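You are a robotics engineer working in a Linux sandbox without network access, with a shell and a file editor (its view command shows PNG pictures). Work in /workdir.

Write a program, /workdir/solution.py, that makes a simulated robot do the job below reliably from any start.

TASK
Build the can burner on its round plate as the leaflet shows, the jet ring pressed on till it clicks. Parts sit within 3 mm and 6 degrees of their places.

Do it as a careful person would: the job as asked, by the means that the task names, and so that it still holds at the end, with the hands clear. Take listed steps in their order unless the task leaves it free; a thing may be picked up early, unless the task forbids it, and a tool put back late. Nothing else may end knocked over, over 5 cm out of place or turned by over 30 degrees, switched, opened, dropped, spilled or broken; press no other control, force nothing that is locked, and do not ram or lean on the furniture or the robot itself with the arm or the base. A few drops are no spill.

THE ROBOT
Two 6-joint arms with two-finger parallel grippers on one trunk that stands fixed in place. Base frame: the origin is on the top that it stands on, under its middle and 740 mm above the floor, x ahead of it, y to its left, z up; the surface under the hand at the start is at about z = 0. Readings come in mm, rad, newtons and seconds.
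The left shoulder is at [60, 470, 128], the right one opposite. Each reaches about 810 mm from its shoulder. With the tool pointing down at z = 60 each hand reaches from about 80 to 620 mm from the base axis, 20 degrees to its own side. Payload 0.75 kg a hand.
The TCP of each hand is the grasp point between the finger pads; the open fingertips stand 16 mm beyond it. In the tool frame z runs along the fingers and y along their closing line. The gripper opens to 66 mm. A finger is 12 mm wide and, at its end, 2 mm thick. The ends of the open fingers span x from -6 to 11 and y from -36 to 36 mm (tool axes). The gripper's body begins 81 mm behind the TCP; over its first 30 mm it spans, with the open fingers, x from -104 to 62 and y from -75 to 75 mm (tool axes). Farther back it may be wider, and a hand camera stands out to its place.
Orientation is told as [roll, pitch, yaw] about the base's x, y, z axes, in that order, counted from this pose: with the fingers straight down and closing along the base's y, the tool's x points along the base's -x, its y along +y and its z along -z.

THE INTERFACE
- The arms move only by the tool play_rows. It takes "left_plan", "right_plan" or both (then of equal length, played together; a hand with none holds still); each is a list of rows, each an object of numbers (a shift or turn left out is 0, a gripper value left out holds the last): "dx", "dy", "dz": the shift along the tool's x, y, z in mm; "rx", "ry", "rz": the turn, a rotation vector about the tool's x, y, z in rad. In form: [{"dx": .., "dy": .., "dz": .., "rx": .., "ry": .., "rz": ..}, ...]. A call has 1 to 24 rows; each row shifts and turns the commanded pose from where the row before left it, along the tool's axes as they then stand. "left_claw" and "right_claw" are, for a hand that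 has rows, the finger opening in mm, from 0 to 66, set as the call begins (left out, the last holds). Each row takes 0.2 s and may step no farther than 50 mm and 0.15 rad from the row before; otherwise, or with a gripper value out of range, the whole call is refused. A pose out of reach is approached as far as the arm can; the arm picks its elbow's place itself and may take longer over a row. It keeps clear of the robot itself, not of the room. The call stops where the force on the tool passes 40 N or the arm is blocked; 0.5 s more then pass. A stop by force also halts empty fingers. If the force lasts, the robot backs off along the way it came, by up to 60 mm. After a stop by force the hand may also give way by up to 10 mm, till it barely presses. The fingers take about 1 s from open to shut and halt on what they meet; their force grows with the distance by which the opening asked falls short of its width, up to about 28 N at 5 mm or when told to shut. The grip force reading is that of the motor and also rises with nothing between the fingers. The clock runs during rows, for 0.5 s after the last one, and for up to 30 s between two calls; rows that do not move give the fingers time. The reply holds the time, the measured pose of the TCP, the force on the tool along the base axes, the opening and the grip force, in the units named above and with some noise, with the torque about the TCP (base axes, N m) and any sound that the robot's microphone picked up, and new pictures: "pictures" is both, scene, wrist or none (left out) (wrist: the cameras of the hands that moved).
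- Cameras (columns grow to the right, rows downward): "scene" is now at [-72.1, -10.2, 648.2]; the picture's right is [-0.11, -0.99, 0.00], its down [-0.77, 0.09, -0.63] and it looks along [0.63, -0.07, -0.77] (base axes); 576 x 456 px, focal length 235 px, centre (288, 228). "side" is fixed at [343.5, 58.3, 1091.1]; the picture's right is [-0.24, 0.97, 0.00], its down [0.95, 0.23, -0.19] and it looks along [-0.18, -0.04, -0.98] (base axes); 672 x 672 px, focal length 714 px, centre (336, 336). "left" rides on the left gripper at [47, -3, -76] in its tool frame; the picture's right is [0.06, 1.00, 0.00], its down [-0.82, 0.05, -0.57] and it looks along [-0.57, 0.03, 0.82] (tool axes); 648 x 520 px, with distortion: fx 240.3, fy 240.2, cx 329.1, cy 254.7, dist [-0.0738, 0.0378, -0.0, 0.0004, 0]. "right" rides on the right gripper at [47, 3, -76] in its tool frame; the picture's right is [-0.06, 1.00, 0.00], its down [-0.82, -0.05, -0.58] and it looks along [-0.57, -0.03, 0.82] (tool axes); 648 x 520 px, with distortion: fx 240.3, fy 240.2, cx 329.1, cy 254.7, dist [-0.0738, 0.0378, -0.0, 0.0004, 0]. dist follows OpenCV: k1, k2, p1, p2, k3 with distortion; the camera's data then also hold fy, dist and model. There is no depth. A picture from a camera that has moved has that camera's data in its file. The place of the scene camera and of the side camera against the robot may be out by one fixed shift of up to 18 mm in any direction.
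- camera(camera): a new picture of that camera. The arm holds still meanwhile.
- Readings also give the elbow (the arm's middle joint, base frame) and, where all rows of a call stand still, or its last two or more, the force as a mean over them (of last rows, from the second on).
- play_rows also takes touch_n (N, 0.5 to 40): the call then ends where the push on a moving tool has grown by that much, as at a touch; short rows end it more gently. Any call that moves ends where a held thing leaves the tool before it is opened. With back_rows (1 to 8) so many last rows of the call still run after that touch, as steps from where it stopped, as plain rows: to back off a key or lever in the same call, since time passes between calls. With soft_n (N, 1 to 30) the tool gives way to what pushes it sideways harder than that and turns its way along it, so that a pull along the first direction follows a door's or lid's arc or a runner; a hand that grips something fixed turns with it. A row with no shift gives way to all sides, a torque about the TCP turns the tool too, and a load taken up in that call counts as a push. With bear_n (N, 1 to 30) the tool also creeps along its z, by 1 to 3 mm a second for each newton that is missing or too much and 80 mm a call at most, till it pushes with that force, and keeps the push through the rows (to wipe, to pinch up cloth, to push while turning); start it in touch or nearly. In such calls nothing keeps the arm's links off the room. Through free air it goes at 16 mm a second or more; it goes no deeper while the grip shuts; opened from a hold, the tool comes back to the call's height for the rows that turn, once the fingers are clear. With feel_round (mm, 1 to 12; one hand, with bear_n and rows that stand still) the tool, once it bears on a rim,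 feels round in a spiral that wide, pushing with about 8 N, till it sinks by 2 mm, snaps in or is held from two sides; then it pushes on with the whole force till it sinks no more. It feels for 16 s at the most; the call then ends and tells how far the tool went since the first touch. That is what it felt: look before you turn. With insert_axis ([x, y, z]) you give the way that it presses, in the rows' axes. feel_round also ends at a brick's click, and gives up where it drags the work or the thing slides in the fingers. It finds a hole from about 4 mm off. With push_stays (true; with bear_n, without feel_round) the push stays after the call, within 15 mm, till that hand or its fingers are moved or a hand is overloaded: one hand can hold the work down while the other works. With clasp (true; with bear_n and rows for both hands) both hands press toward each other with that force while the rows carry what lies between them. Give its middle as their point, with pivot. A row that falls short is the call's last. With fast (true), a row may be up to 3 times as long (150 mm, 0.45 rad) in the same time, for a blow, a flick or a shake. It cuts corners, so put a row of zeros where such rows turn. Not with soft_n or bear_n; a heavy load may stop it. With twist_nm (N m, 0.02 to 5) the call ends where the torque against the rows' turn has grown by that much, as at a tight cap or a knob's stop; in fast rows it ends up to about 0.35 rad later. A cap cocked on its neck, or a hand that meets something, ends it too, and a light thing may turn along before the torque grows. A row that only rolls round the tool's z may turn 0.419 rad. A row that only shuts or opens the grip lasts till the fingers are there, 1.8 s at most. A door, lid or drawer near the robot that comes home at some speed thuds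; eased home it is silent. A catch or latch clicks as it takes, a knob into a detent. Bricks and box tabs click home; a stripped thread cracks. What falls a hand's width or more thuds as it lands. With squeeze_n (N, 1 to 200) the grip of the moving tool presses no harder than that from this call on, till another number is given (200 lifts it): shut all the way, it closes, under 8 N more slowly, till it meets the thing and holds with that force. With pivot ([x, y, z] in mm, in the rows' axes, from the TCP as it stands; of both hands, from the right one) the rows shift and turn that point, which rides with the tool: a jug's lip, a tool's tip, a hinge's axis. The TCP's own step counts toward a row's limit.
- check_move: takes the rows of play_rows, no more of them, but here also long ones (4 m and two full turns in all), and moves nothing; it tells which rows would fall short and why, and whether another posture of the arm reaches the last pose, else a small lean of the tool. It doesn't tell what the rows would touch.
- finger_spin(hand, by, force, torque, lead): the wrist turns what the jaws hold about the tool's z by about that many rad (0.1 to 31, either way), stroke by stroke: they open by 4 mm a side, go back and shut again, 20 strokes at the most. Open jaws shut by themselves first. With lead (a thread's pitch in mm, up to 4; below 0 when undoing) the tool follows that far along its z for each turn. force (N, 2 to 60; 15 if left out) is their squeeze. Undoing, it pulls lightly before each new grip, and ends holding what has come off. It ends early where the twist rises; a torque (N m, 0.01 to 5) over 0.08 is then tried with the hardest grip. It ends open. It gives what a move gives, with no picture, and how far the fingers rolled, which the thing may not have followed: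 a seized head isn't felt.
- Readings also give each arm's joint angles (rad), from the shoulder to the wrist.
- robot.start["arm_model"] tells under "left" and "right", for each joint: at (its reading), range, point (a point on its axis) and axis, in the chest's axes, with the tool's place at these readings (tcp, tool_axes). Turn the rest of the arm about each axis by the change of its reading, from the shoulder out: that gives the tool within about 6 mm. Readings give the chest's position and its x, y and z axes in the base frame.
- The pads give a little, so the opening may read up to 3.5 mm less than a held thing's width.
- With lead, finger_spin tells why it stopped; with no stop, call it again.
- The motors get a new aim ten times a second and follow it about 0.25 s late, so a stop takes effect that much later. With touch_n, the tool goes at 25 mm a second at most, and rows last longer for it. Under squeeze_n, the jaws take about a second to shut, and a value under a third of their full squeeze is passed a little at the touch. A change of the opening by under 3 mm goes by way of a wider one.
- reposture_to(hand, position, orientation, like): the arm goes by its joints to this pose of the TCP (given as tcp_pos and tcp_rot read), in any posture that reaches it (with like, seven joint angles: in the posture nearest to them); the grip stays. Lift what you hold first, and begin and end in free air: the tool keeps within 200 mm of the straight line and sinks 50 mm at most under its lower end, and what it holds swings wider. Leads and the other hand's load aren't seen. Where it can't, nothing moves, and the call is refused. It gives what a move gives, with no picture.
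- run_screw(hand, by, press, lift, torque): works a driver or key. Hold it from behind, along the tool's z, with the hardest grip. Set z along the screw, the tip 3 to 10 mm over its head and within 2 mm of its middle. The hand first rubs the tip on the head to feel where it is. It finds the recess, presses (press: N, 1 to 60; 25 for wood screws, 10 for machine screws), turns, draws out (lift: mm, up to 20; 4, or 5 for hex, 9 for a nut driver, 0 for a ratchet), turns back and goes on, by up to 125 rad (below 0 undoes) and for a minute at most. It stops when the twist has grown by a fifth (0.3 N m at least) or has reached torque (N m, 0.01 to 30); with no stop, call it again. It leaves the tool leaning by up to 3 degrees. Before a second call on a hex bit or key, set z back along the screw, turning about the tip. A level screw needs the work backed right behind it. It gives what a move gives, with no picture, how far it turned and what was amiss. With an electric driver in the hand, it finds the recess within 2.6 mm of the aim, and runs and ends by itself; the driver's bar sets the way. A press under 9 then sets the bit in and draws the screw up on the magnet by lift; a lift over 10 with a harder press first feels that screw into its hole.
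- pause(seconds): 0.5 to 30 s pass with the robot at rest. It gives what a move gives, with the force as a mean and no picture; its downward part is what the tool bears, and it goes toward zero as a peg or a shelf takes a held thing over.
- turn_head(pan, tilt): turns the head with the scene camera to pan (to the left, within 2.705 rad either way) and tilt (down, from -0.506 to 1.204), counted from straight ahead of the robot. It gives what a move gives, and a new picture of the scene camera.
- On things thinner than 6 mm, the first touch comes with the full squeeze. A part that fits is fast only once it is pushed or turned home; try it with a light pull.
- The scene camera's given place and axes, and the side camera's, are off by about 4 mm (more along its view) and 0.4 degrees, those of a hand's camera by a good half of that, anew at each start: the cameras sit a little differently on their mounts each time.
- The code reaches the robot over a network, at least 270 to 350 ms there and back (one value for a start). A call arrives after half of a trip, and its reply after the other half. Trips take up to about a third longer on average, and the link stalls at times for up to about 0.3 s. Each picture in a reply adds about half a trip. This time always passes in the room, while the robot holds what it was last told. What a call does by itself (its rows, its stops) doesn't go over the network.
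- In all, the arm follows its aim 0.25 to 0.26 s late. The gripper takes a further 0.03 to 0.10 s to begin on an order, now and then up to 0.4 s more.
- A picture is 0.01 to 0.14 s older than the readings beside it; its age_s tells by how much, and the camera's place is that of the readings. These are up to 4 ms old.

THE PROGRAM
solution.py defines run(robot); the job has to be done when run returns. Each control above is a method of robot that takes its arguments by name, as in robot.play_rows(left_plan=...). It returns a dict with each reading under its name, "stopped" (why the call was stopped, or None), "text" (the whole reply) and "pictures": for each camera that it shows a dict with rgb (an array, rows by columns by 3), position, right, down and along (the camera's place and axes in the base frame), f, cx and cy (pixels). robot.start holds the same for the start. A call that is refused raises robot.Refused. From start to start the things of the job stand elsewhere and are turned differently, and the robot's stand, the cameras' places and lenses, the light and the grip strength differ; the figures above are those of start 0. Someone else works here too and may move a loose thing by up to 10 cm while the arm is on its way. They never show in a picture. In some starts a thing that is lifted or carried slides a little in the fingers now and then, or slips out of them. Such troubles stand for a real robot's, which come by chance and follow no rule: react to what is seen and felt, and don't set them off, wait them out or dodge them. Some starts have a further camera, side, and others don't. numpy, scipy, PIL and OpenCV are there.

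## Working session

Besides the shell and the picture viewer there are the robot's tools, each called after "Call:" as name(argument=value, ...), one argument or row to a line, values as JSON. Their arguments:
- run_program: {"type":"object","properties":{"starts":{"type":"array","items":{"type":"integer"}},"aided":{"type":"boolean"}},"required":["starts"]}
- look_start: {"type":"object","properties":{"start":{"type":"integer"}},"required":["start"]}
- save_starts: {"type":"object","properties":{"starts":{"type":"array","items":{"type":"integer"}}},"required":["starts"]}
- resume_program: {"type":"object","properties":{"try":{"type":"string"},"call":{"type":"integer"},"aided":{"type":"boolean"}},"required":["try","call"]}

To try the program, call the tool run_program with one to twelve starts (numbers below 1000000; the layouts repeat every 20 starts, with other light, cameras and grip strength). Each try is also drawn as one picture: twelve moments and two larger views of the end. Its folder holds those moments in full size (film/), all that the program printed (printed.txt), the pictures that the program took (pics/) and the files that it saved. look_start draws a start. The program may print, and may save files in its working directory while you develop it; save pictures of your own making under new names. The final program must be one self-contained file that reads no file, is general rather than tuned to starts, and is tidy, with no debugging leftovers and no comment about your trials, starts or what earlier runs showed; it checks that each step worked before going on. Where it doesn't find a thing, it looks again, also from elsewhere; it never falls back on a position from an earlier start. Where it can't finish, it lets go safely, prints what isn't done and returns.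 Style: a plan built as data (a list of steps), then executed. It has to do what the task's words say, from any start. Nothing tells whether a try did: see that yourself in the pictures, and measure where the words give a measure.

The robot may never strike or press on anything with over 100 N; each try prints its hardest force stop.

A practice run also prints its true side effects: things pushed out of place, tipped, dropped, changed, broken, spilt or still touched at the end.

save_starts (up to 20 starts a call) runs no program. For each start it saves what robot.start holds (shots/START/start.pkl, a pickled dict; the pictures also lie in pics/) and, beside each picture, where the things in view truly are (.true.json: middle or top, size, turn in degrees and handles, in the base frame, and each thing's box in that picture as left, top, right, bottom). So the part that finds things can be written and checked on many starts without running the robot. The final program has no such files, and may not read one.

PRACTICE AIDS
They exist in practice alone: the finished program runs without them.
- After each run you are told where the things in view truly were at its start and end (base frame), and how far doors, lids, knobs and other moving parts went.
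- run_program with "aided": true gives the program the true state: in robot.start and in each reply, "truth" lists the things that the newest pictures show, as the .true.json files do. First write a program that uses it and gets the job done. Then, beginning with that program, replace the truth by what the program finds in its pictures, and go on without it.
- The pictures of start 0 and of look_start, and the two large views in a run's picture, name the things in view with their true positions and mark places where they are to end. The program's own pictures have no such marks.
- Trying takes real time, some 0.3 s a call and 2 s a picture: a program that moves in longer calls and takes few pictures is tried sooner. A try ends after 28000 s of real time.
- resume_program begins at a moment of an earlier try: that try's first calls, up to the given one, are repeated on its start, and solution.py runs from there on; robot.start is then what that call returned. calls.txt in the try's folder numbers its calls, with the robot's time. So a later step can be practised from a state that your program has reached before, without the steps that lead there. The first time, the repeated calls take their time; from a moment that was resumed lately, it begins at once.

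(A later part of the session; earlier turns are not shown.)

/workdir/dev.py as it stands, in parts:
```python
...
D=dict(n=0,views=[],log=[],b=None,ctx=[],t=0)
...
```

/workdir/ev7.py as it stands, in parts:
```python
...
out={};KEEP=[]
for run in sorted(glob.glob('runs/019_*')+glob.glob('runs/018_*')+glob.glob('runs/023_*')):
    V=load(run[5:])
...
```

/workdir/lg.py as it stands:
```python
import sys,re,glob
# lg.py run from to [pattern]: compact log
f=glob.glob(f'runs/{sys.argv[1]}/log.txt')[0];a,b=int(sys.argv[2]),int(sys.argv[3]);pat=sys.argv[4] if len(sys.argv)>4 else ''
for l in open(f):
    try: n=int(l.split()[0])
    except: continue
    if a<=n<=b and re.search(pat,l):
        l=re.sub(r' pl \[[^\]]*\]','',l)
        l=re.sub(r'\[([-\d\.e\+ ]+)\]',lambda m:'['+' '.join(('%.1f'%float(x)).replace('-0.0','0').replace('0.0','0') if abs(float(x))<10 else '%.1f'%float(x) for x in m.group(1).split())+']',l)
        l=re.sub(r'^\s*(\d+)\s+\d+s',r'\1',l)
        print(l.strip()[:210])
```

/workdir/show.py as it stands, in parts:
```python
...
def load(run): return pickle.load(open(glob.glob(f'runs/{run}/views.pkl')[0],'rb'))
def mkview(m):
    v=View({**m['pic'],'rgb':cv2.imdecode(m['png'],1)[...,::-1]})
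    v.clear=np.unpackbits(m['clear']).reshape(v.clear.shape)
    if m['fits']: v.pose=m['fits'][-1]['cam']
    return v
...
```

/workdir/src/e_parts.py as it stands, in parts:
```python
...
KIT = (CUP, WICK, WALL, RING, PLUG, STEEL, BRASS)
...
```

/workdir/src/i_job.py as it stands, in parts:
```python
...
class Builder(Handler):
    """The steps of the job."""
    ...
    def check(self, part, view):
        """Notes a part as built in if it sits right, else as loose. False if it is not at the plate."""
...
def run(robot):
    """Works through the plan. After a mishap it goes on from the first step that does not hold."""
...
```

```bash
cd /workdir && cat src/h_hand.py dev.py; cat runs/024_start77/printed.txt | head -60
```

```text
# ---------------------------------------------------------------- handling

STEP = 7.0
GENTLE_LEANS = (0, 8, 15, 22, 30)
ANY_LEANS = (-55, -45, -30, -18, -8, *GENTLE_LEANS, 40, 52, 65)
IN_HAND = (0.7, 2, 2, 0.04, 0.02, 0.02)
FINGERTIPS = np.array([3, 0, 16.0])
OFFERS = [shift(270, y, 150) @ turn(z=yaw * DEG) @ turn(y=tilt * DEG)
          for y, yaw, tilt in product((-70, 0, 70), range(0, 360, 15), (-40, -25, 25, 40))]


def raised(tool, height):
    """A tool's pose moved up, but square to the line along which its fingers close."""
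    return shift(*unit(UP - tool[2, 1] * tool[:3, 1]) * height) @ tool


class Handler(Finder):
    """Picks parts up and puts them down."""

    def narrowest(self, arm, part, pose, tool, opening, rise):
        """The narrowest gap between other things and a hand that goes down to a part at this pose."""
        beside = [block for block in self.obstacles(part) if not block.radius or apart(block.pose, pose) > 10]
        if self.other(arm).load and apart(pose, self.loose[part]) < 1:
            beside += hand_blocks(self.other(arm).tool)
        way_down = [raised(tool, height) for height in (0, 15, rise)]
        return self.gaps(way_down, hand_spheres(opening), beside).min()

    def stance(self, arm, part, pose, held, opening, rise, sink=0):
        """The cheapest turn of a part at this pose for a hand that holds it so: (cost, pose)."""
        best, spheres = (np.inf, None), hand_spheres(opening)
        for spin in part.shape.spins:
            tool = pose @ turn(z=spin) @ inv(held)
            room = min(arm.room(tool), arm.room(raised(tool, rise)))
            if room < 0.02:
                continue
            roll, spun = arm.inverse(tool)[[3, 5]]
            cost = max(0, 0.25 - room) * 10 + 0.5 * roll ** 2 + 0.2 * spun ** 2 + 3 * abs(tool[2, 1])
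            if cost < best[0] and self.gaps([shift(z=sink) @ tool], spheres, self.floors()).min() > 1.5:
                gap = self.narrowest(arm, part, pose, tool, opening, rise)
                if gap > 2.5 and cost + 15 / gap < best[0]:
                    best = (cost + 15 / gap, pose @ turn(z=spin))
        return best

    def choose_grip(self, part, grips, start, goal):
        """The best way for a free hand to take a part to a goal: (arm, grip, start turned to suit)."""
        least, choice = np.inf, None
        for grip, arm, pose in product(grips, self.arms, part.same_as(start)):
            cost = np.inf if arm.load else grip.cost
            if cost < least:
                sink = 6 if grip.push else 0
                taking, pose = self.stance(arm, part, pose, grip.held, grip.opening, 30, sink)
                cost += taking
            if cost < least and goal is not None:
                cost += self.stance(arm, part, goal, grip.held, grip.width + 12, part.entry + 17)[0]
            if cost < least:
                least, choice = cost, (arm, grip, pose)
        return choice

    def approach(self, part, arm, grip):
        """Lowers the open fingers round a part, correcting by sight. False if there is no room."""
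        def station(height):
            return raised(self.loose[part] @ inv(grip.held), height)

        def look_from(tool):
            self.travel(arm, tool, opening=grip.opening, look=True)
            self.examine(arm, part)

        def freedom(tool):
            gaps = self.gaps([tool], hand_spheres(grip.opening), self.surroundings(arm))
            return min(*gaps, 200 * arm.room(tool), ROOMY)

        self.park(self.other(arm))
        arm.focus = FINGERTIPS
        if arm.sees_edge_on(part.shape, grip.held):
            look_from(max((station(grip.depth + 55) @ shift(y=aside) for aside in (100, -100)), key=freedom))
        look_from(station(grip.depth + 35))
        gap = self.narrowest(arm, part, self.loose[part], station(0), grip.opening, 30)
        if gap <= 0 or arm.room(station(0)) < -0.06:
            return False
        for count in np.arange(np.ceil(grip.depth / STEP + 1), -1, -1):
            arm.move(station(count * STEP), 3.6, look=True, learn=FREE)
            self.examine(arm, part)
        if grip.push:
            arm.follow([arm.aim] * 3, push=grip.push)
        return True

    def pick(self, part, grips, goal=None):
        """Grips a loose part so that it can go to the goal, and lifts it. Returns the arm, or None."""
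        for _ in range(3):
            choice = self.choose_grip(part, grips, self.loose[part], goal)
            if choice is None:
                return None
            arm, grip, self.loose[part] = choice
            if self.approach(part, arm, grip):
                self.lift(part, arm, grip)
                return arm
        raise Trouble(f"the {part.name} cannot be made out")

    def lift(self, part, arm, grip):
        """Shuts the fingers on a part and raises it. If the other hand holds it too, that one lets go."""
        pose, other = self.loose[part], self.other(arm)
        if part in self.racks and apart(pose, self.racks[part]) < 20 and tilt_of(pose) < 0.2:
            self.racks[part] = levelled(pose)
        arm.load, arm.width, arm.held = part, grip.width, inv(arm.tool) @ pose
        arm.held[1, 3] = grip.held[1, 3]
        with suppress(Trouble):
            arm.set_fingers(0, look=True)
        if arm.lost_load or arm.opening > grip.width + 5:
            arm.load = None
            arm.set_fingers(grip.opening)
            raise Trouble(f"the fingers missed the {part.name}")
        if other.load:
            self.let_go(other)
            self.park(other)
            other.reset()
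        self.follow_load(arm, [arm.view])
        arm.move(shift(z=30) @ arm.tool, 5, look=True)
        self.follow_load(arm, [arm.view])

    def follow_load(self, arm, views):
        """Measures anew how a part sits in the fingers, where it may have slid or turned."""
        shape, pose = arm.load.shape, arm.tool @ arm.held
        for view in views:
            if not shape.edge_on(view.eye(pose)):
                view.blockers = [(PLATE, self.plate), *self.things(arm.load)]
                turned = [arm.tool @ shift(z=10) @ turn(y=angle) @ shift(z=-10) @ arm.held
                          for angle in (0, -0.09, 0.09, -0.18, 0.18, -0.27, 0.27)]
                slides = lattice((6, 0, 12), 1.2) @ arm.tool[:3, :3].T
                kept, slid = fit(shape, [view], pose, IN_HAND), search(shape, view, turned, slides, IN_HAND)
                moved = slid.evidence > kept.evidence + 10 and slid.quality > kept.quality
                arm.held = inv(arm.tool) @ (slid if moved else kept).pose
                return

    def free_spots(self, part):
        """Free places on the board, the nearest to a part first."""
        points = apply(self.board.pose, lattice((110, 330, 0), 55) + BOARD_SIZE[2] * UP)
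        gaps = np.min([block.distance(points) for block in self.obstacles(part)], axis=0)
        free = [shift(*point) for point in points[gaps > 65]]
        return sorted(free, key=lambda spot: apart(spot, self.loose[part]))

    def stand_up(self, part):
        """Stands a round part upright on a free spot, from where it can be gripped afresh."""
        for spot in self.free_spots(part)[::3]:
            if arm := self.pick(part, part.grips(ANY_LEANS), spot):
                return self.put_down(arm)
        raise Trouble(f"the {part.name} lies so that no hand can take it")

    def hand_over(self, part, goal):
        """Lifts a fallen support by a leg, for the other hand to take it by its top. Returns that arm."""
        giver = self.pick(part, LEG_GRIPS)
        if giver is None:
            raise Trouble(f"the {part.name} lies so that no hand can take it")
        leg, far = inv(giver.held), inv(part.grips((15,))[-1].held)
        top = max((turn(z=spin) @ far for spin in part.shape.spins), key=lambda tool: apart(tool, leg))
        offer = max(OFFERS, key=lambda pose: min(giver.room(pose @ leg), self.other(giver).room(pose @ top)))
        self.travel(giver, offer @ leg, look=True)
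        self.follow_load(giver, [giver.view])
        self.loose[part] = giver.tool @ giver.held
        if taker := self.pick(part, part.grips(GENTLE_LEANS), goal):
            return taker
        raise Trouble(f"the {part.name} cannot be handed over")

    def put_down(self, arm):
        """Puts the part in the hand into its rack or on the nearest free spot, as the grip allows."""
        part = arm.load
        rests = self.free_spots(part)
        if part in self.racks:
            flat = [turn(z=yaw * DEG) @ part.shape.resting(turn(y=90 * DEG)) for yaw in range(0, 360, 30)]
            rests = [self.racks[part], *(spot @ way for spot, way in product(rests, flat))]
        goals = (self.stance(arm, part, rest, arm.held, arm.width + 12, 30, sink=4)[1] for rest in rests)
        goal = next((goal for goal in goals if goal is not None), self.loose[part])
        arm.focus = arm.held[:3, 3]
        self.travel(arm, shift(z=32) @ goal @ inv(arm.held), look=True)
        for height in np.arange(4, -1, -1) * STEP - 2.5:
            self.follow_load(arm, [arm.view])
            arm.move(shift(z=height) @ goal @ inv(arm.held), 3.6, look=True, learn=FREE if height > 0 else 0)
        self.let_go(arm)

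    def let_go(self, arm):
        part = arm.load
        if arm.push:
            arm.move(arm.tool)
        self.loose[part], arm.load = arm.tool @ arm.held, None
        arm.set_fingers(arm.width + 11)
        arm.move(arm.tool @ shift(z=-34), 6)

    def recover(self):
        """Lifts the hands from what they were doing, and puts down what they hold."""
        for arm in sorted(self.arms, key=lambda arm: arm.load is not None):
            for _ in range(2):
                if arm.lost_load:
                    self.loose[arm.load] = shift(*(arm.tool @ arm.held)[:2, 3], BOARD_SIZE[2])
                    arm.load = None
                if arm.tool[2, 3] < (170 if arm.halted else 100):
                    with suppress(Trouble):
                        arm.move(shift(z=(190 if arm.halted else 120) - arm.tool[2, 3]) @ arm.tool)
            if arm.halted:
                arm.reset()
            if arm.load:
                self.park(self.other(arm))
                self.put_down(arm)
# ---- development hooks
import pickle, time, traceback, zlib
np.set_printoptions(precision=2,suppress=True,linewidth=200)
NAMES={id(PLATE):'plate',**{id(p.shape):n for n,p in dict(cup=CUP,wick=WICK,wall=WALL,ring=RING,plug=PLUG,steel=STEEL,brass=BRASS).items()}}
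D=dict(n=0,views=[],log=[],b=None,ctx=[],t=0)
def note(*a): D['log'].append('%3d %4.0fs '%(D['n'],D['t'])+' '.join(str(x) for x in a))
def v6(T): return untwist(T)*[1,1,1,57.3,57.3,57.3]
def nm(p): return NAMES.get(id(getattr(p,'shape',p)),'other')
class Rec:
    def __init__(s,r): s._r=r; s.start=r.start; s.Refused=r.Refused
    def __getattr__(s,k):
        f=getattr(s._r,k)
        def g(**a):
            r=f(**a); D['n']+=1; D['t']=r.get('time',D['t']); D['r']=r
            for sd in 'left','right':
                if sd+'_plan' in a: D['F']=r[sd+'_contact_force'][2]
            extra=[l for l in r['text'].split('\n') if not l.startswith(('time','left_','right_','chest','head','picture','left joints','right joints'))]
            if r['stopped'] or extra and extra!=['taken']: note('!!',k,r['stopped'],extra)
            return r
        return g
_vinit=View.__init__
def vinit(s,p):
    _vinit(s,p)
    s.meta=dict(n=D['n'],pic={k:v for k,v in p.items() if k!='rgb'},png=cv2.imencode('.png',s.rgb[...,::-1],[16,1])[1],fits=[],ctx=list(D['ctx']),truth=D.get('r',{}).get('truth'))
    s.meta['clear']=s.clear; D['views'].append(s.meta)
View.__init__=vinit
_fit=fit
def fit(shape,views,guess,spread,*a,**k):
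    r=_fit(shape,views,guess,spread,*a,**k)
    for v in views: v.meta['fits'].append(dict(shape=nm(shape),cam=v.pose.copy(),guess=guess,pose=r.pose,q=r.quality,n=r.points,bl=[(nm(a),b) for a,b in v.blockers],ctx=D['ctx'][-1] if D['ctx'] else ''))
    return r
def qs(v):
    o={}
    for f in v.meta['fits']: o[f['shape']]=max(o.get(f['shape'],(0,99)),(round(float(f['q']),2),f['n']),key=lambda x:(x[0]-.2)*x[1])
    return ' '.join('%s %.2f/%d'%(k,*x) for k,x in o.items())
def wrap(cls,name,after=None):
    f=getattr(cls,name,None)
    if f is None: return
    def g(s,*a,**k):
        D['ctx'].append(name)
        try: r=f(s,*a,**k)
        except Trouble as e:
            if not hasattr(e,'seen'): note('TROUBLE in',name,e); e.seen=1
            raise
        finally: D['ctx'].pop()
        if after:
            try: after(s,r,*a)
            except Exception as e: note('hook',name,repr(e))
        return r
    setattr(cls,name,g)
def grip_text(h):
    t=inv(h); return 'tip %s lean %.0f'%(apply(t,np.array([2.5,0,16.])),np.degrees(np.arctan2(t[1,2],-t[2,2])))
wrap(Builder,'calibrate',lambda s,r:[note('cal',a.side,a.offsets*57.3,v6(inv(CAMERA_MOUNTS[a.side])@a.mount),v6(s.plate)) for a in s.arms])
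def where(s,p): return '%s %s ax %s'%(nm(p),apply(s.loose[p],p.shape.centre).round(),(s.loose[p][:3,2]*57.3).round())
_detect=detect
def detect(shape,view,blocks,any_way=False,hints=()):
    r=_detect(shape,view,blocks,any_way,hints)
    if any_way: note('detect',nm(shape),*['%.2f %s t%.0f'%(x,p[:3,3].round(),tilt_of(p)/DEG) for x,p in r[:2]])
    D['det']=D.get('det',{});D['det'][nm(shape)]=r[0][0] if r else 0
    return r
_rating=rating
def rating(*a):
    D['rate']=_rating(*a);return D['rate']
wrap(Builder,'take_stock',lambda s,r,*_:note('stock',*['%s %s %.2f'%(nm(p),x[:2,3].round(),D['det'][nm(p)]) for p,x in s.loose.items()]))
wrap(Builder,'examine',lambda s,r,a,p,*_:note('examine',nm(p),apply(s.loose[p],p.shape.centre),'axis',s.loose[p][:2,2]*57.3,qs(a.view)))
wrap(Builder,'choose_grip',lambda s,r,p,*_:note('grip',nm(p),r and (r[0].side,grip_text(r[1].held),r[1].cost)))
_fl=Builder.follow_load
def fl(s,a,vs):
    h=a.held;p=a.load;D['ctx'].append('in_hand');_fl(s,a,vs);D['ctx'].pop();r=a.held
    note('held',nm(p),'w',a.opening,'d',v6(inv(h)@r),'rel',(inv(s.plate@shift(*p.seat[:3,3]))@a.tool@r)[:3,3],(inv(s.plate)@a.tool@r)[:2,2]*57.3,'pl',v6(s.plate)[[0,1,2,5]],'F',D['F'],' | '.join(qs(v) for v in vs))
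Builder.follow_load=fl
wrap(Builder,'check',lambda s,r,p,*_:note('check',nm(p),p in s.built,v6(inv(p.seat)@(s.built[p] if p in s.built else inv(s.plate)@s.loose[p])),'rate %.2f'%D['rate']))
wrap(Builder,'sight',lambda s,r,p,*_:note('sight',nm(p),v6(inv(s.plate@p.seat)@r.pose),'%.2f'%r.quality))
D['arm']=[]
wrap(Arm,'follow',lambda s,r,*a:D['arm'].append(dict(n=D['n'],side=s.side,cmd=s.inverse(s.command),q=s.motors,aim=s.aim-s.offsets,trim=s.trim.copy(),push=s.push,F=s.reply.get(s.side+'_contact_force'),tool=s.tool,ctx=list(D['ctx']))))
for _n in 'pick insert press let_go locate survey travel recover put_down'.split(): wrap(Builder,_n)
PLAN=[Step(s.text,getattr(Builder,s.action.__name__),s.parts) for s in PLAN]
_run=run
def run(robot):
    t=time.process_time()
    try: _run(Rec(robot))
    except Exception: print(traceback.format_exc()[-900:])
    note('cpu',time.process_time()-t)
    open('log.txt','w').write('\n'.join(D['log'])+'\n')
    for m in D['views']:
        m['clear']=np.packbits(m['clear']);o={}
        for f in sorted(m['fits'],key=lambda f:(f['q']-.2)*f['n']): o[f['shape']]=f
        m['fits']=list(o.values())
    pickle.dump(D['arm'],open('arm.pkl','wb'))
    pickle.dump(D['views'],open('views.pkl','wb'))
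Trouble: the fingers missed the copper inner wall.
Trouble: the right arm stopped: stopped in row 8 (right hand): the held thing left the tool; the commanded pose is now the measured one.
The can burner is built.
```

```bash
cd /workdir && python3 lg.py 024_start77 55 130 | cut -c1-170
```

```text
55 examine wall [206.0 228.1 26.4] axis [0.5 -1.2] wall 0.52/158
56 examine wall [206.2 228.1 26.5] axis [0.4 -1.1] wall 0.49/159
57 examine wall [206.1 228.2 26.9] axis [0.5 -1.1] wall 0.49/158
58 examine wall [205.9 228.5 27.3] axis [0.3 -1.1] wall 0.49/160
59 held wall w 34.2 d [0.2 -0.1 0.6 -0.1 0.2 0] rel [-102.7 249.6 -9.6] [0.4 -1.1] F 6.6 wall 0.51/121
60 held wall w 34.2 d [0 0.2 0.2 0.5 0 0] rel [-104.3 252.2 16.0] [0.6 -1.4] F -7.8 wall 0.59/118
61 held wall w 34.2 d [-0.1 -0.2 0.5 0.1 0.1 0] rel [0.7 3.9 43.3] [0.1 -1.1] F -1.9 plate 0.53/337 wall 0.41/118
62 held wall w 34.2 d [-0.2 -0.1 0.3 0.1 0.1 0] rel [0 1.5 38.2] [0.2 -0.9] F 3.8 plate 0.53/327 wall 0.44/118
63 held wall w 34.2 d [-0.2 0.1 -0.2 -0.1 0.3 0] rel [0.6 0.5 34.2] [0 -0.8] F 4.2 plate 0.53/323 wall 0.44/115
64 held wall w 34.2 d [-0.1 -0.1 0 -0.1 0.1 0] rel [0.3 0.2 26.1] [0.2 -0.6] F 3.1 plate 0.51/305 wall 0.43/116
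65 held wall w 34.2 d [-0.1 0 -0.2 -0.1 0.1 0] rel [0.1 0.8 19.8] [0.2 -0.5] F 3.5 plate 0.51/293 wall 0.41/104
66 held wall w 34.2 d [0 -0.1 -0.1 -0.3 0.1 0] rel [-0.1 1.0 15.5] [0.3 -0.6] F 4.7 plate 0.51/290 wall 0.41/100
67 held wall w 34.2 d [0.1 0.3 -0.7 -0.2 0.1 0] rel [0.5 -0.6 8.4] [0.1 -0.3] F 4.0 plate 0.49/286 wall 0.38/94
68 held wall w 34.2 d [0.2 0.2 -0.1 0.1 0 0] rel [0.3 -0.6 4.4] [0 0] F 3.6 plate 0.52/294 wall 0.41/88
71 sight wall [-0.2 -0.4 0.3 1.7 0.4 0] 0.44
71 check wall False [-0.2 -0.4 0.3 1.7 0.4 0] rate 0.28
73 stock ring [176.0 17.0] 0.19 brass [430.0 -222.0] 0.49 plug [287.0 -143.0] 0.45 steel [359.0 -222.0] 0.15 wall [313.0 -16.0] 0.47
73 detect wall 0.60 [308.0 -22.0 19.0] t1 0.19 [362.0 -158.0 17.0] t107
73 grip wall ('right', 'tip [0 1.3 24.8] lean 15', 0.0)
74 examine wall [308.5 -21.4 35.9] axis [0.4 0.7] wall 0.78/113
75 examine wall [308.9 -20.7 35.9] axis [-0.1 -0.1] wall 0.70/122
76 examine wall [308.5 -21.3 36.5] axis [0.5 0.2] wall 0.69/117
77 examine wall [308.6 -21.0 36.5] axis [0.3 0.2] wall 0.67/116
78 examine wall [308.7 -21.1 36.6] axis [0.5 0.3] wall 0.66/115
80 TROUBLE in pick the fingers missed the copper inner wall
82 sight wick [0.6 -0.5 0.4 0.2 0.6 0] 0.52
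82 check wick True [0.6 -0.5 0.4 0.2 0.6 0] rate 0.45
83 sight wall [0.9 -0.7 -0.2 -0.2 0.8 0] 0.72
83 check wall True [0.9 -0.7 -0.2 -0.2 0.8 0] rate 0.57
86 stock brass [442.0 -234.0] 0.37 plug [287.0 -143.0] 0.31 steel [359.0 -222.0] 0.24
86 detect ring 0.31 [176.0 16.0 6.0] t11 0.24 [422.0 -326.0 30.0] t89
86 grip ring ('right', 'tip [0 1.3 10.3] lean 15', 0.0)
90 examine ring [172.1 17.8 20.1] axis [-11.2 0.2] ring 0.76/211
91 examine ring [172.0 18.0 20.4] axis [-11.1 0] ring 0.78/205
92 examine ring [171.9 17.8 20.5] axis [-11.1 0.2] ring 0.77/203
93 examine ring [172.0 17.9 20.3] axis [-11.1 0.1] ring 0.75/200
94 examine ring [171.9 17.9 20.4] axis [-11.0 0.1] ring 0.77/200
95 examine ring [172.1 17.7 20.6] axis [-11.0 0.1] ring 0.78/196
96 examine ring [171.8 17.9 20.7] axis [-11.1 0.1] ring 0.78/194
97 held ring w 54.0 d [-0.1 -0.3 0.7 0 0.3 0] rel [-133.8 38.4 -21.2] [-11.0 0.5] F 4.1 ring 0.78/165
98 held ring w 54.0 d [-0.1 0 0 0 0.2 0] rel [-134.5 36.1 3.3] [-10.9 1.2] F -7.3 ring 0.86/165
100 held ring w 53.7 d [0.1 0.3 0 2.4 -0.3 0] rel [0.4 1.6 41.2] [-1.9 -1.4] F 2.9 plate 0.67/309 ring 0.81/172
101 held ring w 53.7 d [0 0.1 0 0.1 -0.1 0] rel [-1.3 0 31.8] [0 0.1] F -1.5 plate 0.67/299 ring 0.80/173
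102 held ring w 53.7 d [0 0 0 0 0 0] rel [0.5 1.9 28.5] [-0.1 0] F 3.7 plate 0.66/295 ring 0.79/172
103 held ring w 53.7 d [0 0.1 0 0.1 0 0] rel [0.8 2.6 23.1] [-0.2 -0.3] F 3.9 plate 0.63/279 ring 0.80/172
104 held ring w 53.7 d [0 0 0 0 0 0] rel [-1.0 -1.2 29.8] [0.3 0.6] F -7.5 plate 0.67/285 ring 0.79/172
105 held ring w 53.7 d [0 0 0 0 0 0] rel [0.2 1.2 29.7] [0 -0.1] F 4.0 plate 0.66/297 ring 0.79/172
106 held ring w 53.7 d [0 0.1 0 0 0 0] rel [0.3 1.7 21.9] [-0.1 -0.1] F 4.4 plate 0.65/279 ring 0.81/172
107 held ring w 53.7 d [0 0.1 0 0.1 0.1 0] rel [0.1 1.6 14.3] [0 -0.2] F 4.7 plate 0.62/276 ring 0.76/175
108 held ring w 53.7 d [0 -0.1 0 -0.1 0 0] rel [0.2 1.9 8.3] [0 -0.3] F 5.3 plate 0.61/281 ring 0.78/175
109 held ring w 53.7 d [0.1 -0.7 0.3 -2.8 -0.3 0] rel [1.1 2.1 7.2] [1.3 1.5] F 10.5 plate 0.61/279 ring 0.79/165
110 held ring w 53.7 d [0 -0.2 0.1 -0.2 -0.1 0] rel [-0.3 -1.1 3.2] [0.2 0.2] F 2.3 plate 0.57/291 ring 0.81/166
114 sight ring [0.6 -0.4 1.2 -0.1 0 0] 0.79
114 check ring True [0.6 -0.4 1.2 -0.1 0 0] rate 0.73
120 !! play_rows None ['heard: snap']
123 sight ring [0.4 -0.2 0.1 0.1 -0.1 0] 0.77
123 check ring True [0.4 -0.2 0.1 0.1 -0.1 0] rate 0.70
124 stock brass [442.0 -234.0] 0.16 steel [357.0 -222.0] 0.45 plug [286.0 -142.0] 0.66
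124 detect plug 0.66 [286.0 -143.0 11.0] t3 0.17 [477.0 -138.0 21.0] t33
124 grip plug ('right', 'tip [0 1.3 11.8] lean 15', 0.0)
125 examine plug [286.2 -142.6 19.6] axis [-0.7 -0.1] plug 0.67/133
126 examine plug [286.1 -142.9 19.6] axis [-0.5 -0.2] plug 0.62/137
127 examine plug [286.3 -142.6 19.4] axis [-0.6 0.1] plug 0.61/137
128 examine plug [286.1 -142.6 19.2] axis [-0.5 -0.1] plug 0.60/133
129 examine plug [286.3 -142.6 19.4] axis [-0.6 0.1] plug 0.59/127
130 held plug w 12.6 d [0.1 0.5 0.7 0 0.1 0] rel [-22.6 -120.9 -40.9] [-0.4 -0.1] F 4.7 plug 0.62/76
```

```bash
cd /workdir && cat show.py | head -40; python3 show.py 024_start77 71 73 78 79 82 83
```

```text
import sys,pickle,glob
from solution import *
from plot import grid
import solution as S
SH={n:(PLATE if n=='plate' else getattr(S,n.upper()).shape) for n in 'plate cup wick wall ring plug steel brass'.split()}
def load(run): return pickle.load(open(glob.glob(f'runs/{run}/views.pkl')[0],'rb'))
def mkview(m):
    v=View({**m['pic'],'rgb':cv2.imdecode(m['png'],1)[...,::-1]})
    v.clear=np.unpackbits(m['clear']).reshape(v.clear.shape)
    if m['fits']: v.pose=m['fits'][-1]['cam']
    return v
def bestfits(m):
    o={}
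    for f in m['fits']:
        if f['shape'] in SH and (f['shape'] not in o or f['q']>o[f['shape']]['q']): o[f['shape']]=f
    return o
def overlay(v,items,label='',size=420,full=False):
    pts=[]
    for sh,pose,cam,bl in items:
        v.pose=cam;v.blockers=bl;e=v.shown_edges(sh,pose)
        if len(e): pts.append((v.trace(e,pose)[0],sh))
    main=[p for p,sh in pts if sh is not PLATE] or [p for p,sh in pts]
    if full or not main: c=np.array(v.rgb.shape[1::-1])/2;h=c[0]
    else:
        a=np.vstack(main);c=(a.max(0)+a.min(0))/2;h=(a.max(0)-a.min(0)).max()/2+22
    k=size/2/h;M=np.array([[k,0,size/2-k*c[0]],[0,k,size/2*(.8 if full else 1)-k*c[1]]])
    im=cv2.warpAffine((255*(v.rgb[...,::-1]/255)**.75).astype(np.uint8),M,(size,int(size*(.8 if full else 1))),flags=cv2.INTER_CUBIC)
    for p,sh in pts:
        for x in p@M[:,:2].T+M[:,2]: cv2.circle(im,tuple(np.round(x*16).astype(int)),14,(255,255,0) if sh is PLATE else (0,255,0),-1,cv2.LINE_AA,4)
    cv2.putText(im,label,(3,13),0,.45,(0,0,255),1);return im
def tile(m,label='',**k):
    v=mkview(m);B=bestfits(m)
    return overlay(v,[(SH[n],f['pose'],f['cam'],[(SH[a],b) for a,b in f['bl'] if a in SH]) for n,f in B.items()],label+'%d '%m['n']+' '.join('%s %.2f'%(n,f['q']) for n,f in B.items()),**k)
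if __name__=='__main__':
    a=sys.argv[1:];full='-f' in a;a=[x for x in a if x!='-f'];ims=[]
    for x in a:
        if 'start' in x: V=load(x)
        else: ims+=[tile(m,full=full,size=648 if full else 400) for m in V if m['n']==int(x)]
    grid(ims,min(len(ims),3 if full else 4),'v/a.png')
```

View /workdir/v/a.png

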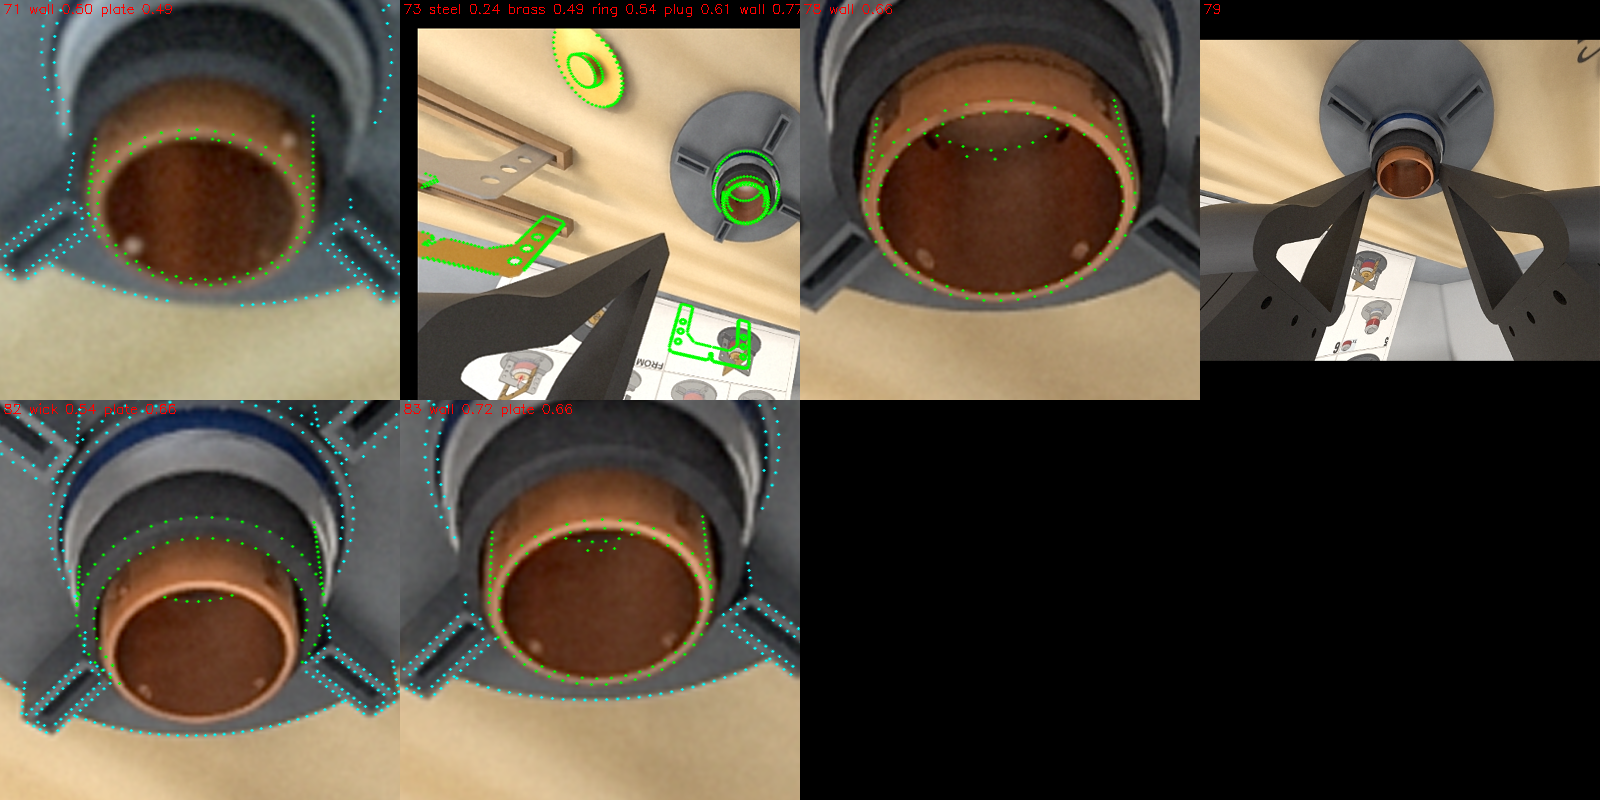

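```bash
cd /workdir && cat > ev9.py <<'E'
import sys,glob
from show import *
from multiprocessing import Pool
names='cup wick wall ring plug steel brass'.split()
def one(run):
    out=[]
    V=pickle.load(open(run+'/views.pkl','rb'))
    for m in V:
        fs={f['shape']:f for f in m['fits']}
        c=[f for f in m['fits'] if f['ctx'] in('check','sight') and f['shape'] in names]
        if len(c)!=1 or 'plate' not in fs or 'insert' in m['ctx']: continue
        k=names.index(c[0]['shape'])
        v=mkview(m);pl=fs['plate']['pose']
        for j in (k,k+1):
            if j>6: continue
            b=Builder.__new__(Builder);b.plate=pl;b.loose={};b.arms=[];b.built={p:p.seat for p in KIT[:j]}
            b.check(KIT[j],v)
            out.append((names[j],j==k,round(float(D['rate']),2),KIT[j] in b.built,run[-11:],m['n']))
    return out
if __name__=='__main__':
    with Pool(6) as p: R=sum(p.map(one,sorted(glob.glob('runs/02[34]_*')+glob.glob('runs/019_*'))),[])
    for n in names:
        print(n,'there',sorted(r[2] for r in R if r[0]==n and r[1])[:8],'absent',sorted(((r[2],r[3]) for r in R if r[0]==n and not r[1]),reverse=True)[:6])
E
nproc; time python3 ev9.py; python3 lg.py 024_start77 130 200 'TROUBLE|!!|detect|check'| cut -c1-170
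```

```text
2
cup there [0.37, 0.43, 0.44, 0.46, 0.49, 0.54, 0.54, 0.54] absent []
wick there [0.26, 0.31, 0.33, 0.41, 0.41, 0.42, 0.42, 0.43] absent [(0.28, False), (0.28, False), (0.27, False), (0.27, False), (0.27, False), (0.26, False)]
wall there [0.28, 0.36, 0.37, 0.38, 0.38, 0.39, 0.39, 0.4] absent [(0.56, True), (0.15, False), (0.15, False), (0.15, False), (0.15, False), (0.14, False)]
ring there [0.57, 0.58, 0.58, 0.58, 0.58, 0.58, 0.58, 0.58] absent [(0.23, False), (0.22, False), (0.22, False), (0.21, False), (0.21, False), (0.21, False)]
plug there [0.19, 0.45, 0.48, 0.5, 0.51, 0.51, 0.54, 0.54] absent [(0.12, False), (0.12, False), (0.12, False), (0.11, False), (0.11, False), (0.11, False)]
steel there [0.41, 0.44, 0.47, 0.47, 0.47, 0.48, 0.48, 0.48] absent [(0.42, True), (0.16, False), (0.14, False), (0.14, False), (0.14, False), (0.13, False)]
brass there [0.4, 0.45, 0.46, 0.48, 0.49, 0.49, 0.5, 0.5] absent [(0.08, False), (0.08, False), (0.08, False), (0.08, False), (0.08, False), (0.07, False)]
140 check plug True [0.3 0.7 0.2 -0.1 -0.2 0] rate 0.67
141 detect steel 0.56 [353.0 -221.0 11.0] t2 0.18 [460.0 -87.0 24.0] t105
171 check steel True [-0.1 0.3 0.4 -0.1 -0.1 0.3] rate 0.62
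172 detect brass 0.54 [428.0 -221.0 11.0] t1 0.07 [310.0 -34.0 5.0] t53
182 !! play_rows stopped in row 8 (right hand): the held thing left the tool; the commanded pose is now the measured one ['stopped in row 8 (right hand): the held thing l
182 TROUBLE in follow the right arm stopped: stopped in row 8 (right hand): the held thing left the tool; the commanded pose is now the measured one
184 check steel True [-0.1 0.3 0.3 -0.1 -0.1 0.3] rate 0.60
185 detect brass 0.58 [438.0 -235.0 11.0] t90
real	8m26.591s
user	16m32.609s
sys	0m5.596s
```

```bash
cd /workdir && python3 lg.py 024_start87 183 270 'held|check|TROU|grip|sight' | cut -c1-150 | sed 's/ d \[[^]]*\]//'
```

```text
183 held steel w 1.5 rel [-0.2 0.8 2.2] [0 -0.2] F 2.6 plate 0.71/351 | plate 0.58/420 steel 0.59/318
185 held steel w 1.5 rel [-0.1 0.8 0.6] [-0.1 0.3] F 7.0 plate 0.72/344 | plate 0.58/421 steel 0.60/317
191 sight steel [0.2 0.5 0.4 0 0 0.1] 0.66
191 check steel True [0.2 0.5 0.4 0 0 0.1] rate 0.59
192 grip brass ('right', 'tip [0 -25.1 63.9] lean 22', 2.2666666666666666)
200 held brass w 1.1 rel [117.0 -200.5 -11.8] [2.1 -0.3] F 5.3
201 held brass w 1.1 rel [114.3 -203.2 9.7] [3.0 0.3] F -7.7
205 held brass w 1.1 rel [-5.6 -1.8 35.5] [0.6 0.5] F 5.1 plate 0.65/380 | plate 0.64/461 brass 0.76/334
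205 sight steel [0.3 0.5 0.3 -0.2 0.2 0] 0.62
207 held brass w 1.1 rel [-2.8 -2.1 28.6] [0.9 0.6] F -4.1 plate 0.61/381 | plate 0.64/460 brass 0.78/336
207 sight steel [0.2 0.5 0.2 -0.2 0.2 0] 0.62
209 held brass w 1.1 rel [-1.5 -0.2 26.7] [0.8 0.4] F 0.2 plate 0.62/391 | plate 0.64/460 brass 0.80/336
209 sight steel [0.3 0.5 0.2 -0.1 0.2 0] 0.64
211 held brass w 1.1 rel [-1.2 -1.3 13.2] [0.8 0.6] F 1.3 plate 0.62/377 | plate 0.62/409 brass 0.76/337
211 sight steel [0.2 0.5 0.2 -0.1 0 0.1] 0.65
213 held brass w 1.1 rel [0.4 0.1 32.7] [0.4 0.2] F -5.4 plate 0.63/371 | plate 0.65/463 brass 0.76/336
213 sight steel [0.3 0.5 0.1 0 0.2 0.1] 0.63
215 held brass w 1.1 rel [-0.8 2.1 32.4] [0.6 -0.8] F 2.2 plate 0.64/375 | plate 0.64/461 brass 0.77/336
215 sight steel [0.3 0.6 0.1 0 0.2 0.1] 0.60
217 held brass w 1.1 rel [-1.1 1.0 26.5] [0.7 -0.6] F 0.9 plate 0.63/391 | plate 0.63/460 brass 0.79/336
217 sight steel [0.2 0.5 0.2 -0.2 0.2 0] 0.63
219 held brass w 1.1 rel [-0.6 2.0 25.5] [0.7 -1.0] F 1.9 plate 0.63/382 | plate 0.62/460 brass 0.80/335
219 sight steel [0.2 0.5 0.3 -0.1 0.3 0] 0.61
219 TROUBLE in insert the brass pot support does not go in
222 held brass w 1.1 rel [119.9 -200.3 26.6] [-0.6 -0.2] F 4.0
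223 held brass w 1.1 rel [120.3 -201.0 19.0] [-0.7 0] F 3.5
224 held brass w 1.1 rel [118.0 -199.4 9.1] [-0.2 0] F 4.5
225 held brass w 1.1 rel [116.5 -200.2 1.8] [0.3 0.1] F 3.0
226 held brass w 1.1 rel [117.1 -200.4 -5.6] [0.4 0.1] F 4.9
231 sight steel [0.2 0.4 0.3 -0.1 0 0] 0.65
231 check steel True [0.2 0.4 0.3 -0.1 0 0] rate 0.58
232 grip brass ('right', 'tip [0 -25.1 63.9] lean 22', 2.2666666666666666)
240 held brass w 1.1 rel [116.2 -199.3 -10.6] [1.2 -0.3] F 5.3
241 held brass w 1.1 rel [114.3 -202.8 12.3] [2.2 0.6] F -7.6
245 held brass w 1.1 rel [-4.4 -1.7 35.2] [0.5 0.8] F 5.5 plate 0.63/375 | plate 0.63/461 brass 0.75/336
245 sight steel [0.3 0.5 0.1 -0.1 0.3 0] 0.61
247 held brass w 1.1 rel [-1.2 -1.6 31.2] [0.8 0.4] F 1.1 plate 0.62/378 | plate 0.63/459 brass 0.75/334
247 sight steel [0.3 0.5 0.1 -0.1 0.2 0.1] 0.61
249 held brass w 1.1 rel [-1.0 -0.3 27.9] [0.9 0.1] F 3.9 plate 0.64/381 | plate 0.64/461 brass 0.80/334
249 sight steel [0.3 0.5 0.2 -0.1 0.2 0.1] 0.62
251 held brass w 1.1 rel [-0.9 0.2 20.2] [0.9 0.4] F 3.7 plate 0.65/397 | plate 0.62/451 brass 0.77/334
251 sight steel [0.2 0.5 0.3 -0.1 0.3 0] 0.65
253 held brass w 1.1 rel [0.4 -0.2 11.6] [0.6 0.4] F 2.5 plate 0.62/392 | plate 0.61/411 brass 0.74/325
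253 sight steel [0.2 0.6 0.2 -0.1 0.3 0] 0.62
255 held brass w 1.1 rel [-0.8 -1.1 1.1] [0.7 0.7] F -5.8 plate 0.63/377 | plate 0.60/410 brass 0.74/293
255 sight steel [0.2 0.5 0.1 -0.1 0.3 0.1] 0.65
257 held brass w 1.1 rel [-0.7 -0.2 -0.2] [0.2 0.4] F 4.6 plate 0.63/380 | plate 0.59/408 brass 0.71/288
257 sight steel [0.1 0.5 0.2 -0.1 -0.1 0] 0.64
261 sight brass [-0.2 0.5 -0.1 0.1 0.2 -0.1] 0.62
261 check brass True [-0.2 0.5 -0.1 0.1 0.2 -0.1] rate 0.56
262 sight ring [0.2 0.5 -0.1 -0.1 0.1 0] 0.65
262 check ring True [0.2 0.5 -0.1 -0.1 0.1 0] rate 0.50
262 sight plug [0.6 0.2 0 0.1 0.3 0] 0.54
262 check plug True [0.6 0.2 0 0.1 0.3 0] rate 0.43
262 sight steel [0.3 0.6 0 -0.1 -0.2 0.1] 0.61
262 check steel True [0.3 0.6 0 -0.1 -0.2 0.1] rate 0.52
262 sight brass [-0.2 0.5 -0.1 0.1 0.3 -0.1] 0.61
262 check brass True [-0.2 0.5 -0.1 0.1 0.3 -0.1] rate 0.56
```

```bash
cd /workdir && cat ja.py; python3 - <<'E'
import pickle,numpy as np
np.set_printoptions(precision=1,suppress=True,linewidth=200)
A=pickle.load(open('/workdir/runs/024_start87/arm.pkl','rb'))
for a in A:
    if 200<=a['n']<=220 or 241<=a['n']<=258:
        print(a['n'],a['side'][0],'aim',np.round(a['aim'],2).tolist(),'q-aim',(a['q']-a['aim'])*1e3,'cmd-q',(a['cmd']-a['q'])*1e3,a['tool'][:3,3],a['F'])
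E
```

```text
import pickle,numpy as np,sys,re
run,a,b=sys.argv[1],int(sys.argv[2]),int(sys.argv[3])
A=pickle.load(open(f'runs/{run}/arm.pkl','rb'));L={}
for l in open(f'runs/{run}/log.txt'):
    m=re.match(r'\s*(\d+).*held.*rel \[([^\]]*)\]',l)
    if m: L[int(m[1])]=np.array(m[2].split(),float).round(1)
f=lambda v:' '.join('%4.0f'%x for x in v*1000)
prev=None
for x in A:
    if a<=x['n']<=b and 'insert' in x['ctx']:
        if prev is None: side=x['side'];prev=x
        if x['side']!=side: continue
        print(x['n'],'err',f(x['aim']-x['q']),'| cmd-q',f(x['cmd']-x['q']),'| dq',f((x['q']-prev['q'])[[0,1,2,4]]),'| trim',f(x['trim'][[0,1,4]]),L.get(x['n'],L.get(x['n']+1)));prev=x
print(side,prev['q'].round(2))
200 r aim [0.61, 0.27, 1.74, 0.48, 0.97, -1.15] q-aim [-0.5  3.9 -4.9  0.2  9.   1.6] cmd-q [  1.1  -6.5   0.9   1.3 -13.   -3.1] [ 380.6 -149.4   86.4] [-1.7, -2.0, 5.3]
201 r aim [0.61, 0.23, 1.68, 0.46, 1.06, -1.1] q-aim [-1.8 14.   6.2  0.8  1.3 -2.3] cmd-q [  0.1 -34.4 -14.2  -2.3  -0.5   3.8] [ 379.2 -151.2  108.3] [2.2, 2.8, -7.7]
203 r aim [1.37, 0.77, 0.7, -0.3, 1.59, 1.37] q-aim [ 4.2  8.4 14.   6.6 -3.7 -2. ] cmd-q [ -2.  -29.2 -18.   -5.7   0.5   3.5] [223.1  76.  132.4] [5.5, 26.6, 4.0]
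204 l aim [-0.61, -0.27, 2.37, -0.91, 0.76, 1.63] q-aim [  3.8   9.  -10.2   3.7  14.9   4.1] cmd-q [ -4.9 -10.3   6.2  -5.2  -9.   -2.6] [259.4 195.  147.8] [1.6, 0.7, 5.1]
206 r aim [1.37, 0.78, 0.7, -0.3, 1.58, 1.37] q-aim [-0.5  6.2  6.2  9.3  1.  -1.1] cmd-q [ -1.7  -8.9 -10.2  -7.9  -4.2   1.6] [226.5  76.4 127.1] [-4.2, -20.8, -4.1]
208 r aim [1.37, 0.78, 0.72, -0.3, 1.56, 1.37] q-aim [-2.   6.1 -5.7 10.7  4.2 -6.6] cmd-q [ -1.7 -15.4   1.7  -9.7 -11.8   8.1] [227.4  77.9 125.2] [-0.5, -3.3, 0.2]
210 r aim [1.37, 0.78, 0.75, -0.3, 1.54, 1.39] q-aim [-2.7 10.2  8.5  9.1 -7.2 -1.9] cmd-q [ -1.4 -36.4 -12.5  -8.1  -1.1   3.4] [227.8  77.4 111.7] [4.9, 27.8, 1.3]
212 r aim [1.37, 0.78, 0.7, -0.3, 1.58, 1.37] q-aim [-4.6 -0.1 11.8  7.7 -9.8 -2.1] cmd-q [  1.3 -22.6 -19.8  -7.7   5.6   0.6] [229.   77.3 130.6] [-0.7, -6.5, -5.4]
214 r aim [1.37, 0.78, 0.73, -0.3, 1.55, 1.38] q-aim [-2.1 -4.2 -5.   8.6 -2.8 -6.1] cmd-q [  2.  -44.5   1.   -7.1  -5.4   7.6] [228.2  78.4 130.7] [6.5, 28.5, 2.2]
216 r aim [1.37, 0.78, 0.75, -0.3, 1.54, 1.38] q-aim [-1.7 -9.8  2.6  9.7 -3.1 -2.5] cmd-q [ -1.7 -19.5  -6.6  -8.7  -1.2   4. ] [227.7  77.8 124.7] [0.5, 4.8, 0.9]
218 r aim [1.37, 0.78, 0.78, -0.3, 1.51, 1.39] q-aim [ -3.2  -7.6 -23.7  11.   16.1  -5.7] cmd-q [ -0.7 -23.6  19.7 -10.5 -20.2   7.2] [228.1  78.6 124.3] [-0.9, -0.4, 1.9]
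220 l aim [-0.31, -0.32, 1.95, 0.09, 1.47, 0.08] q-aim [ 2.   2.6  7.2 -0.9  3.1  5. ] cmd-q [ -0.9 -15.3 -15.2   2.4   6.7  -6.5] [308.2 400.8 217.2] [1.2, -0.8, -5.2]
241 r aim [0.62, 0.23, 1.69, 0.45, 1.05, -1.1] q-aim [-2.  14.9 -1.9 -5.8 10.3  6. ] cmd-q [ -0.7 -35.4  -6.1   4.3  -5.   -4.5] [ 378.4 -149.9  110.3] [2.4, 1.4, -7.6]
243 r aim [1.37, 0.77, 0.71, -0.3, 1.58, 1.37] q-aim [ 2.1 18.1 -4.7  4.4  8.6 -5.2] cmd-q [ -0.4 -41.5   0.7  -3.5  -7.3   6.7] [224.7  76.1 132. ] [3.7, 19.3, -0.5]
244 l aim [-0.61, -0.27, 2.38, -0.91, 0.76, 1.64] q-aim [ 1.5  6.9 -9.7  7.7 14.3 -4.7] cmd-q [-2.6 -8.1  5.7 -9.2 -8.4  6.2] [258.4 195.2 147.7] [1.8, 0.2, 5.5]
246 r aim [1.37, 0.78, 0.71, -0.3, 1.57, 1.37] q-aim [ -1.1  12.2 -13.5   7.3  13.6  -0.9] cmd-q [ -1.4 -15.2   9.3  -5.8 -12.4   1.6] [228.   76.7 129.7] [-1.4, -6.8, 1.1]
248 r aim [1.37, 0.78, 0.72, -0.3, 1.56, 1.37] q-aim [ -3.3  10.3 -18.1  10.3  13.6  -6.2] cmd-q [  0.5 -17.1  14.1  -9.8 -15.4   7.7] [228.3  77.8 126.7] [0.5, 2.5, 3.9]
250 r aim [1.37, 0.78, 0.74, -0.3, 1.54, 1.38] q-aim [ -3.5  12.1 -19.8  11.3  12.3  -8.6] cmd-q [  0.6 -20.3  15.8 -11.4 -15.2  10.1] [228.4  78.5 119.3] [-0.3, 3.4, 3.7]
252 r aim [1.37, 0.78, 0.77, -0.3, 1.52, 1.39] q-aim [ -3.8  16.5 -21.    7.7  12.9  -4.5] cmd-q [  0.8 -38.1  17.   -8.1 -15.    6. ] [229.2  78.3 110.7] [3.8, 17.1, 2.5]
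254 r aim [1.37, 0.78, 0.79, -0.3, 1.5, 1.4] q-aim [-1.9 13.6 -2.8  7.5  1.1  0.7] cmd-q [  2.1 -24.7  -1.2  -6.9  -2.4   0.8] [228.1  77.8 100.1] [-0.9, -11.6, -5.8]
256 r aim [1.37, 0.78, 0.81, -0.3, 1.48, 1.41] q-aim [ -1.9  11.5 -18.7   8.2  13.3  -9.9] cmd-q [  0.1 -25.7  14.7  -8.7 -14.4  11.4] [227.7  78.5  98.8] [2.2, 14.5, 4.6]
258 r aim [1.37, 0.78, 0.81, -0.3, 1.48, 1.41] q-aim [ -2.8  13.6 -12.7   8.2   6.7  -3.6] cmd-q [  1.  -27.8   8.7  -8.7  -7.8   5.1] [228.1  78.4  95.8] [3.3, 13.0, 1.9]
```

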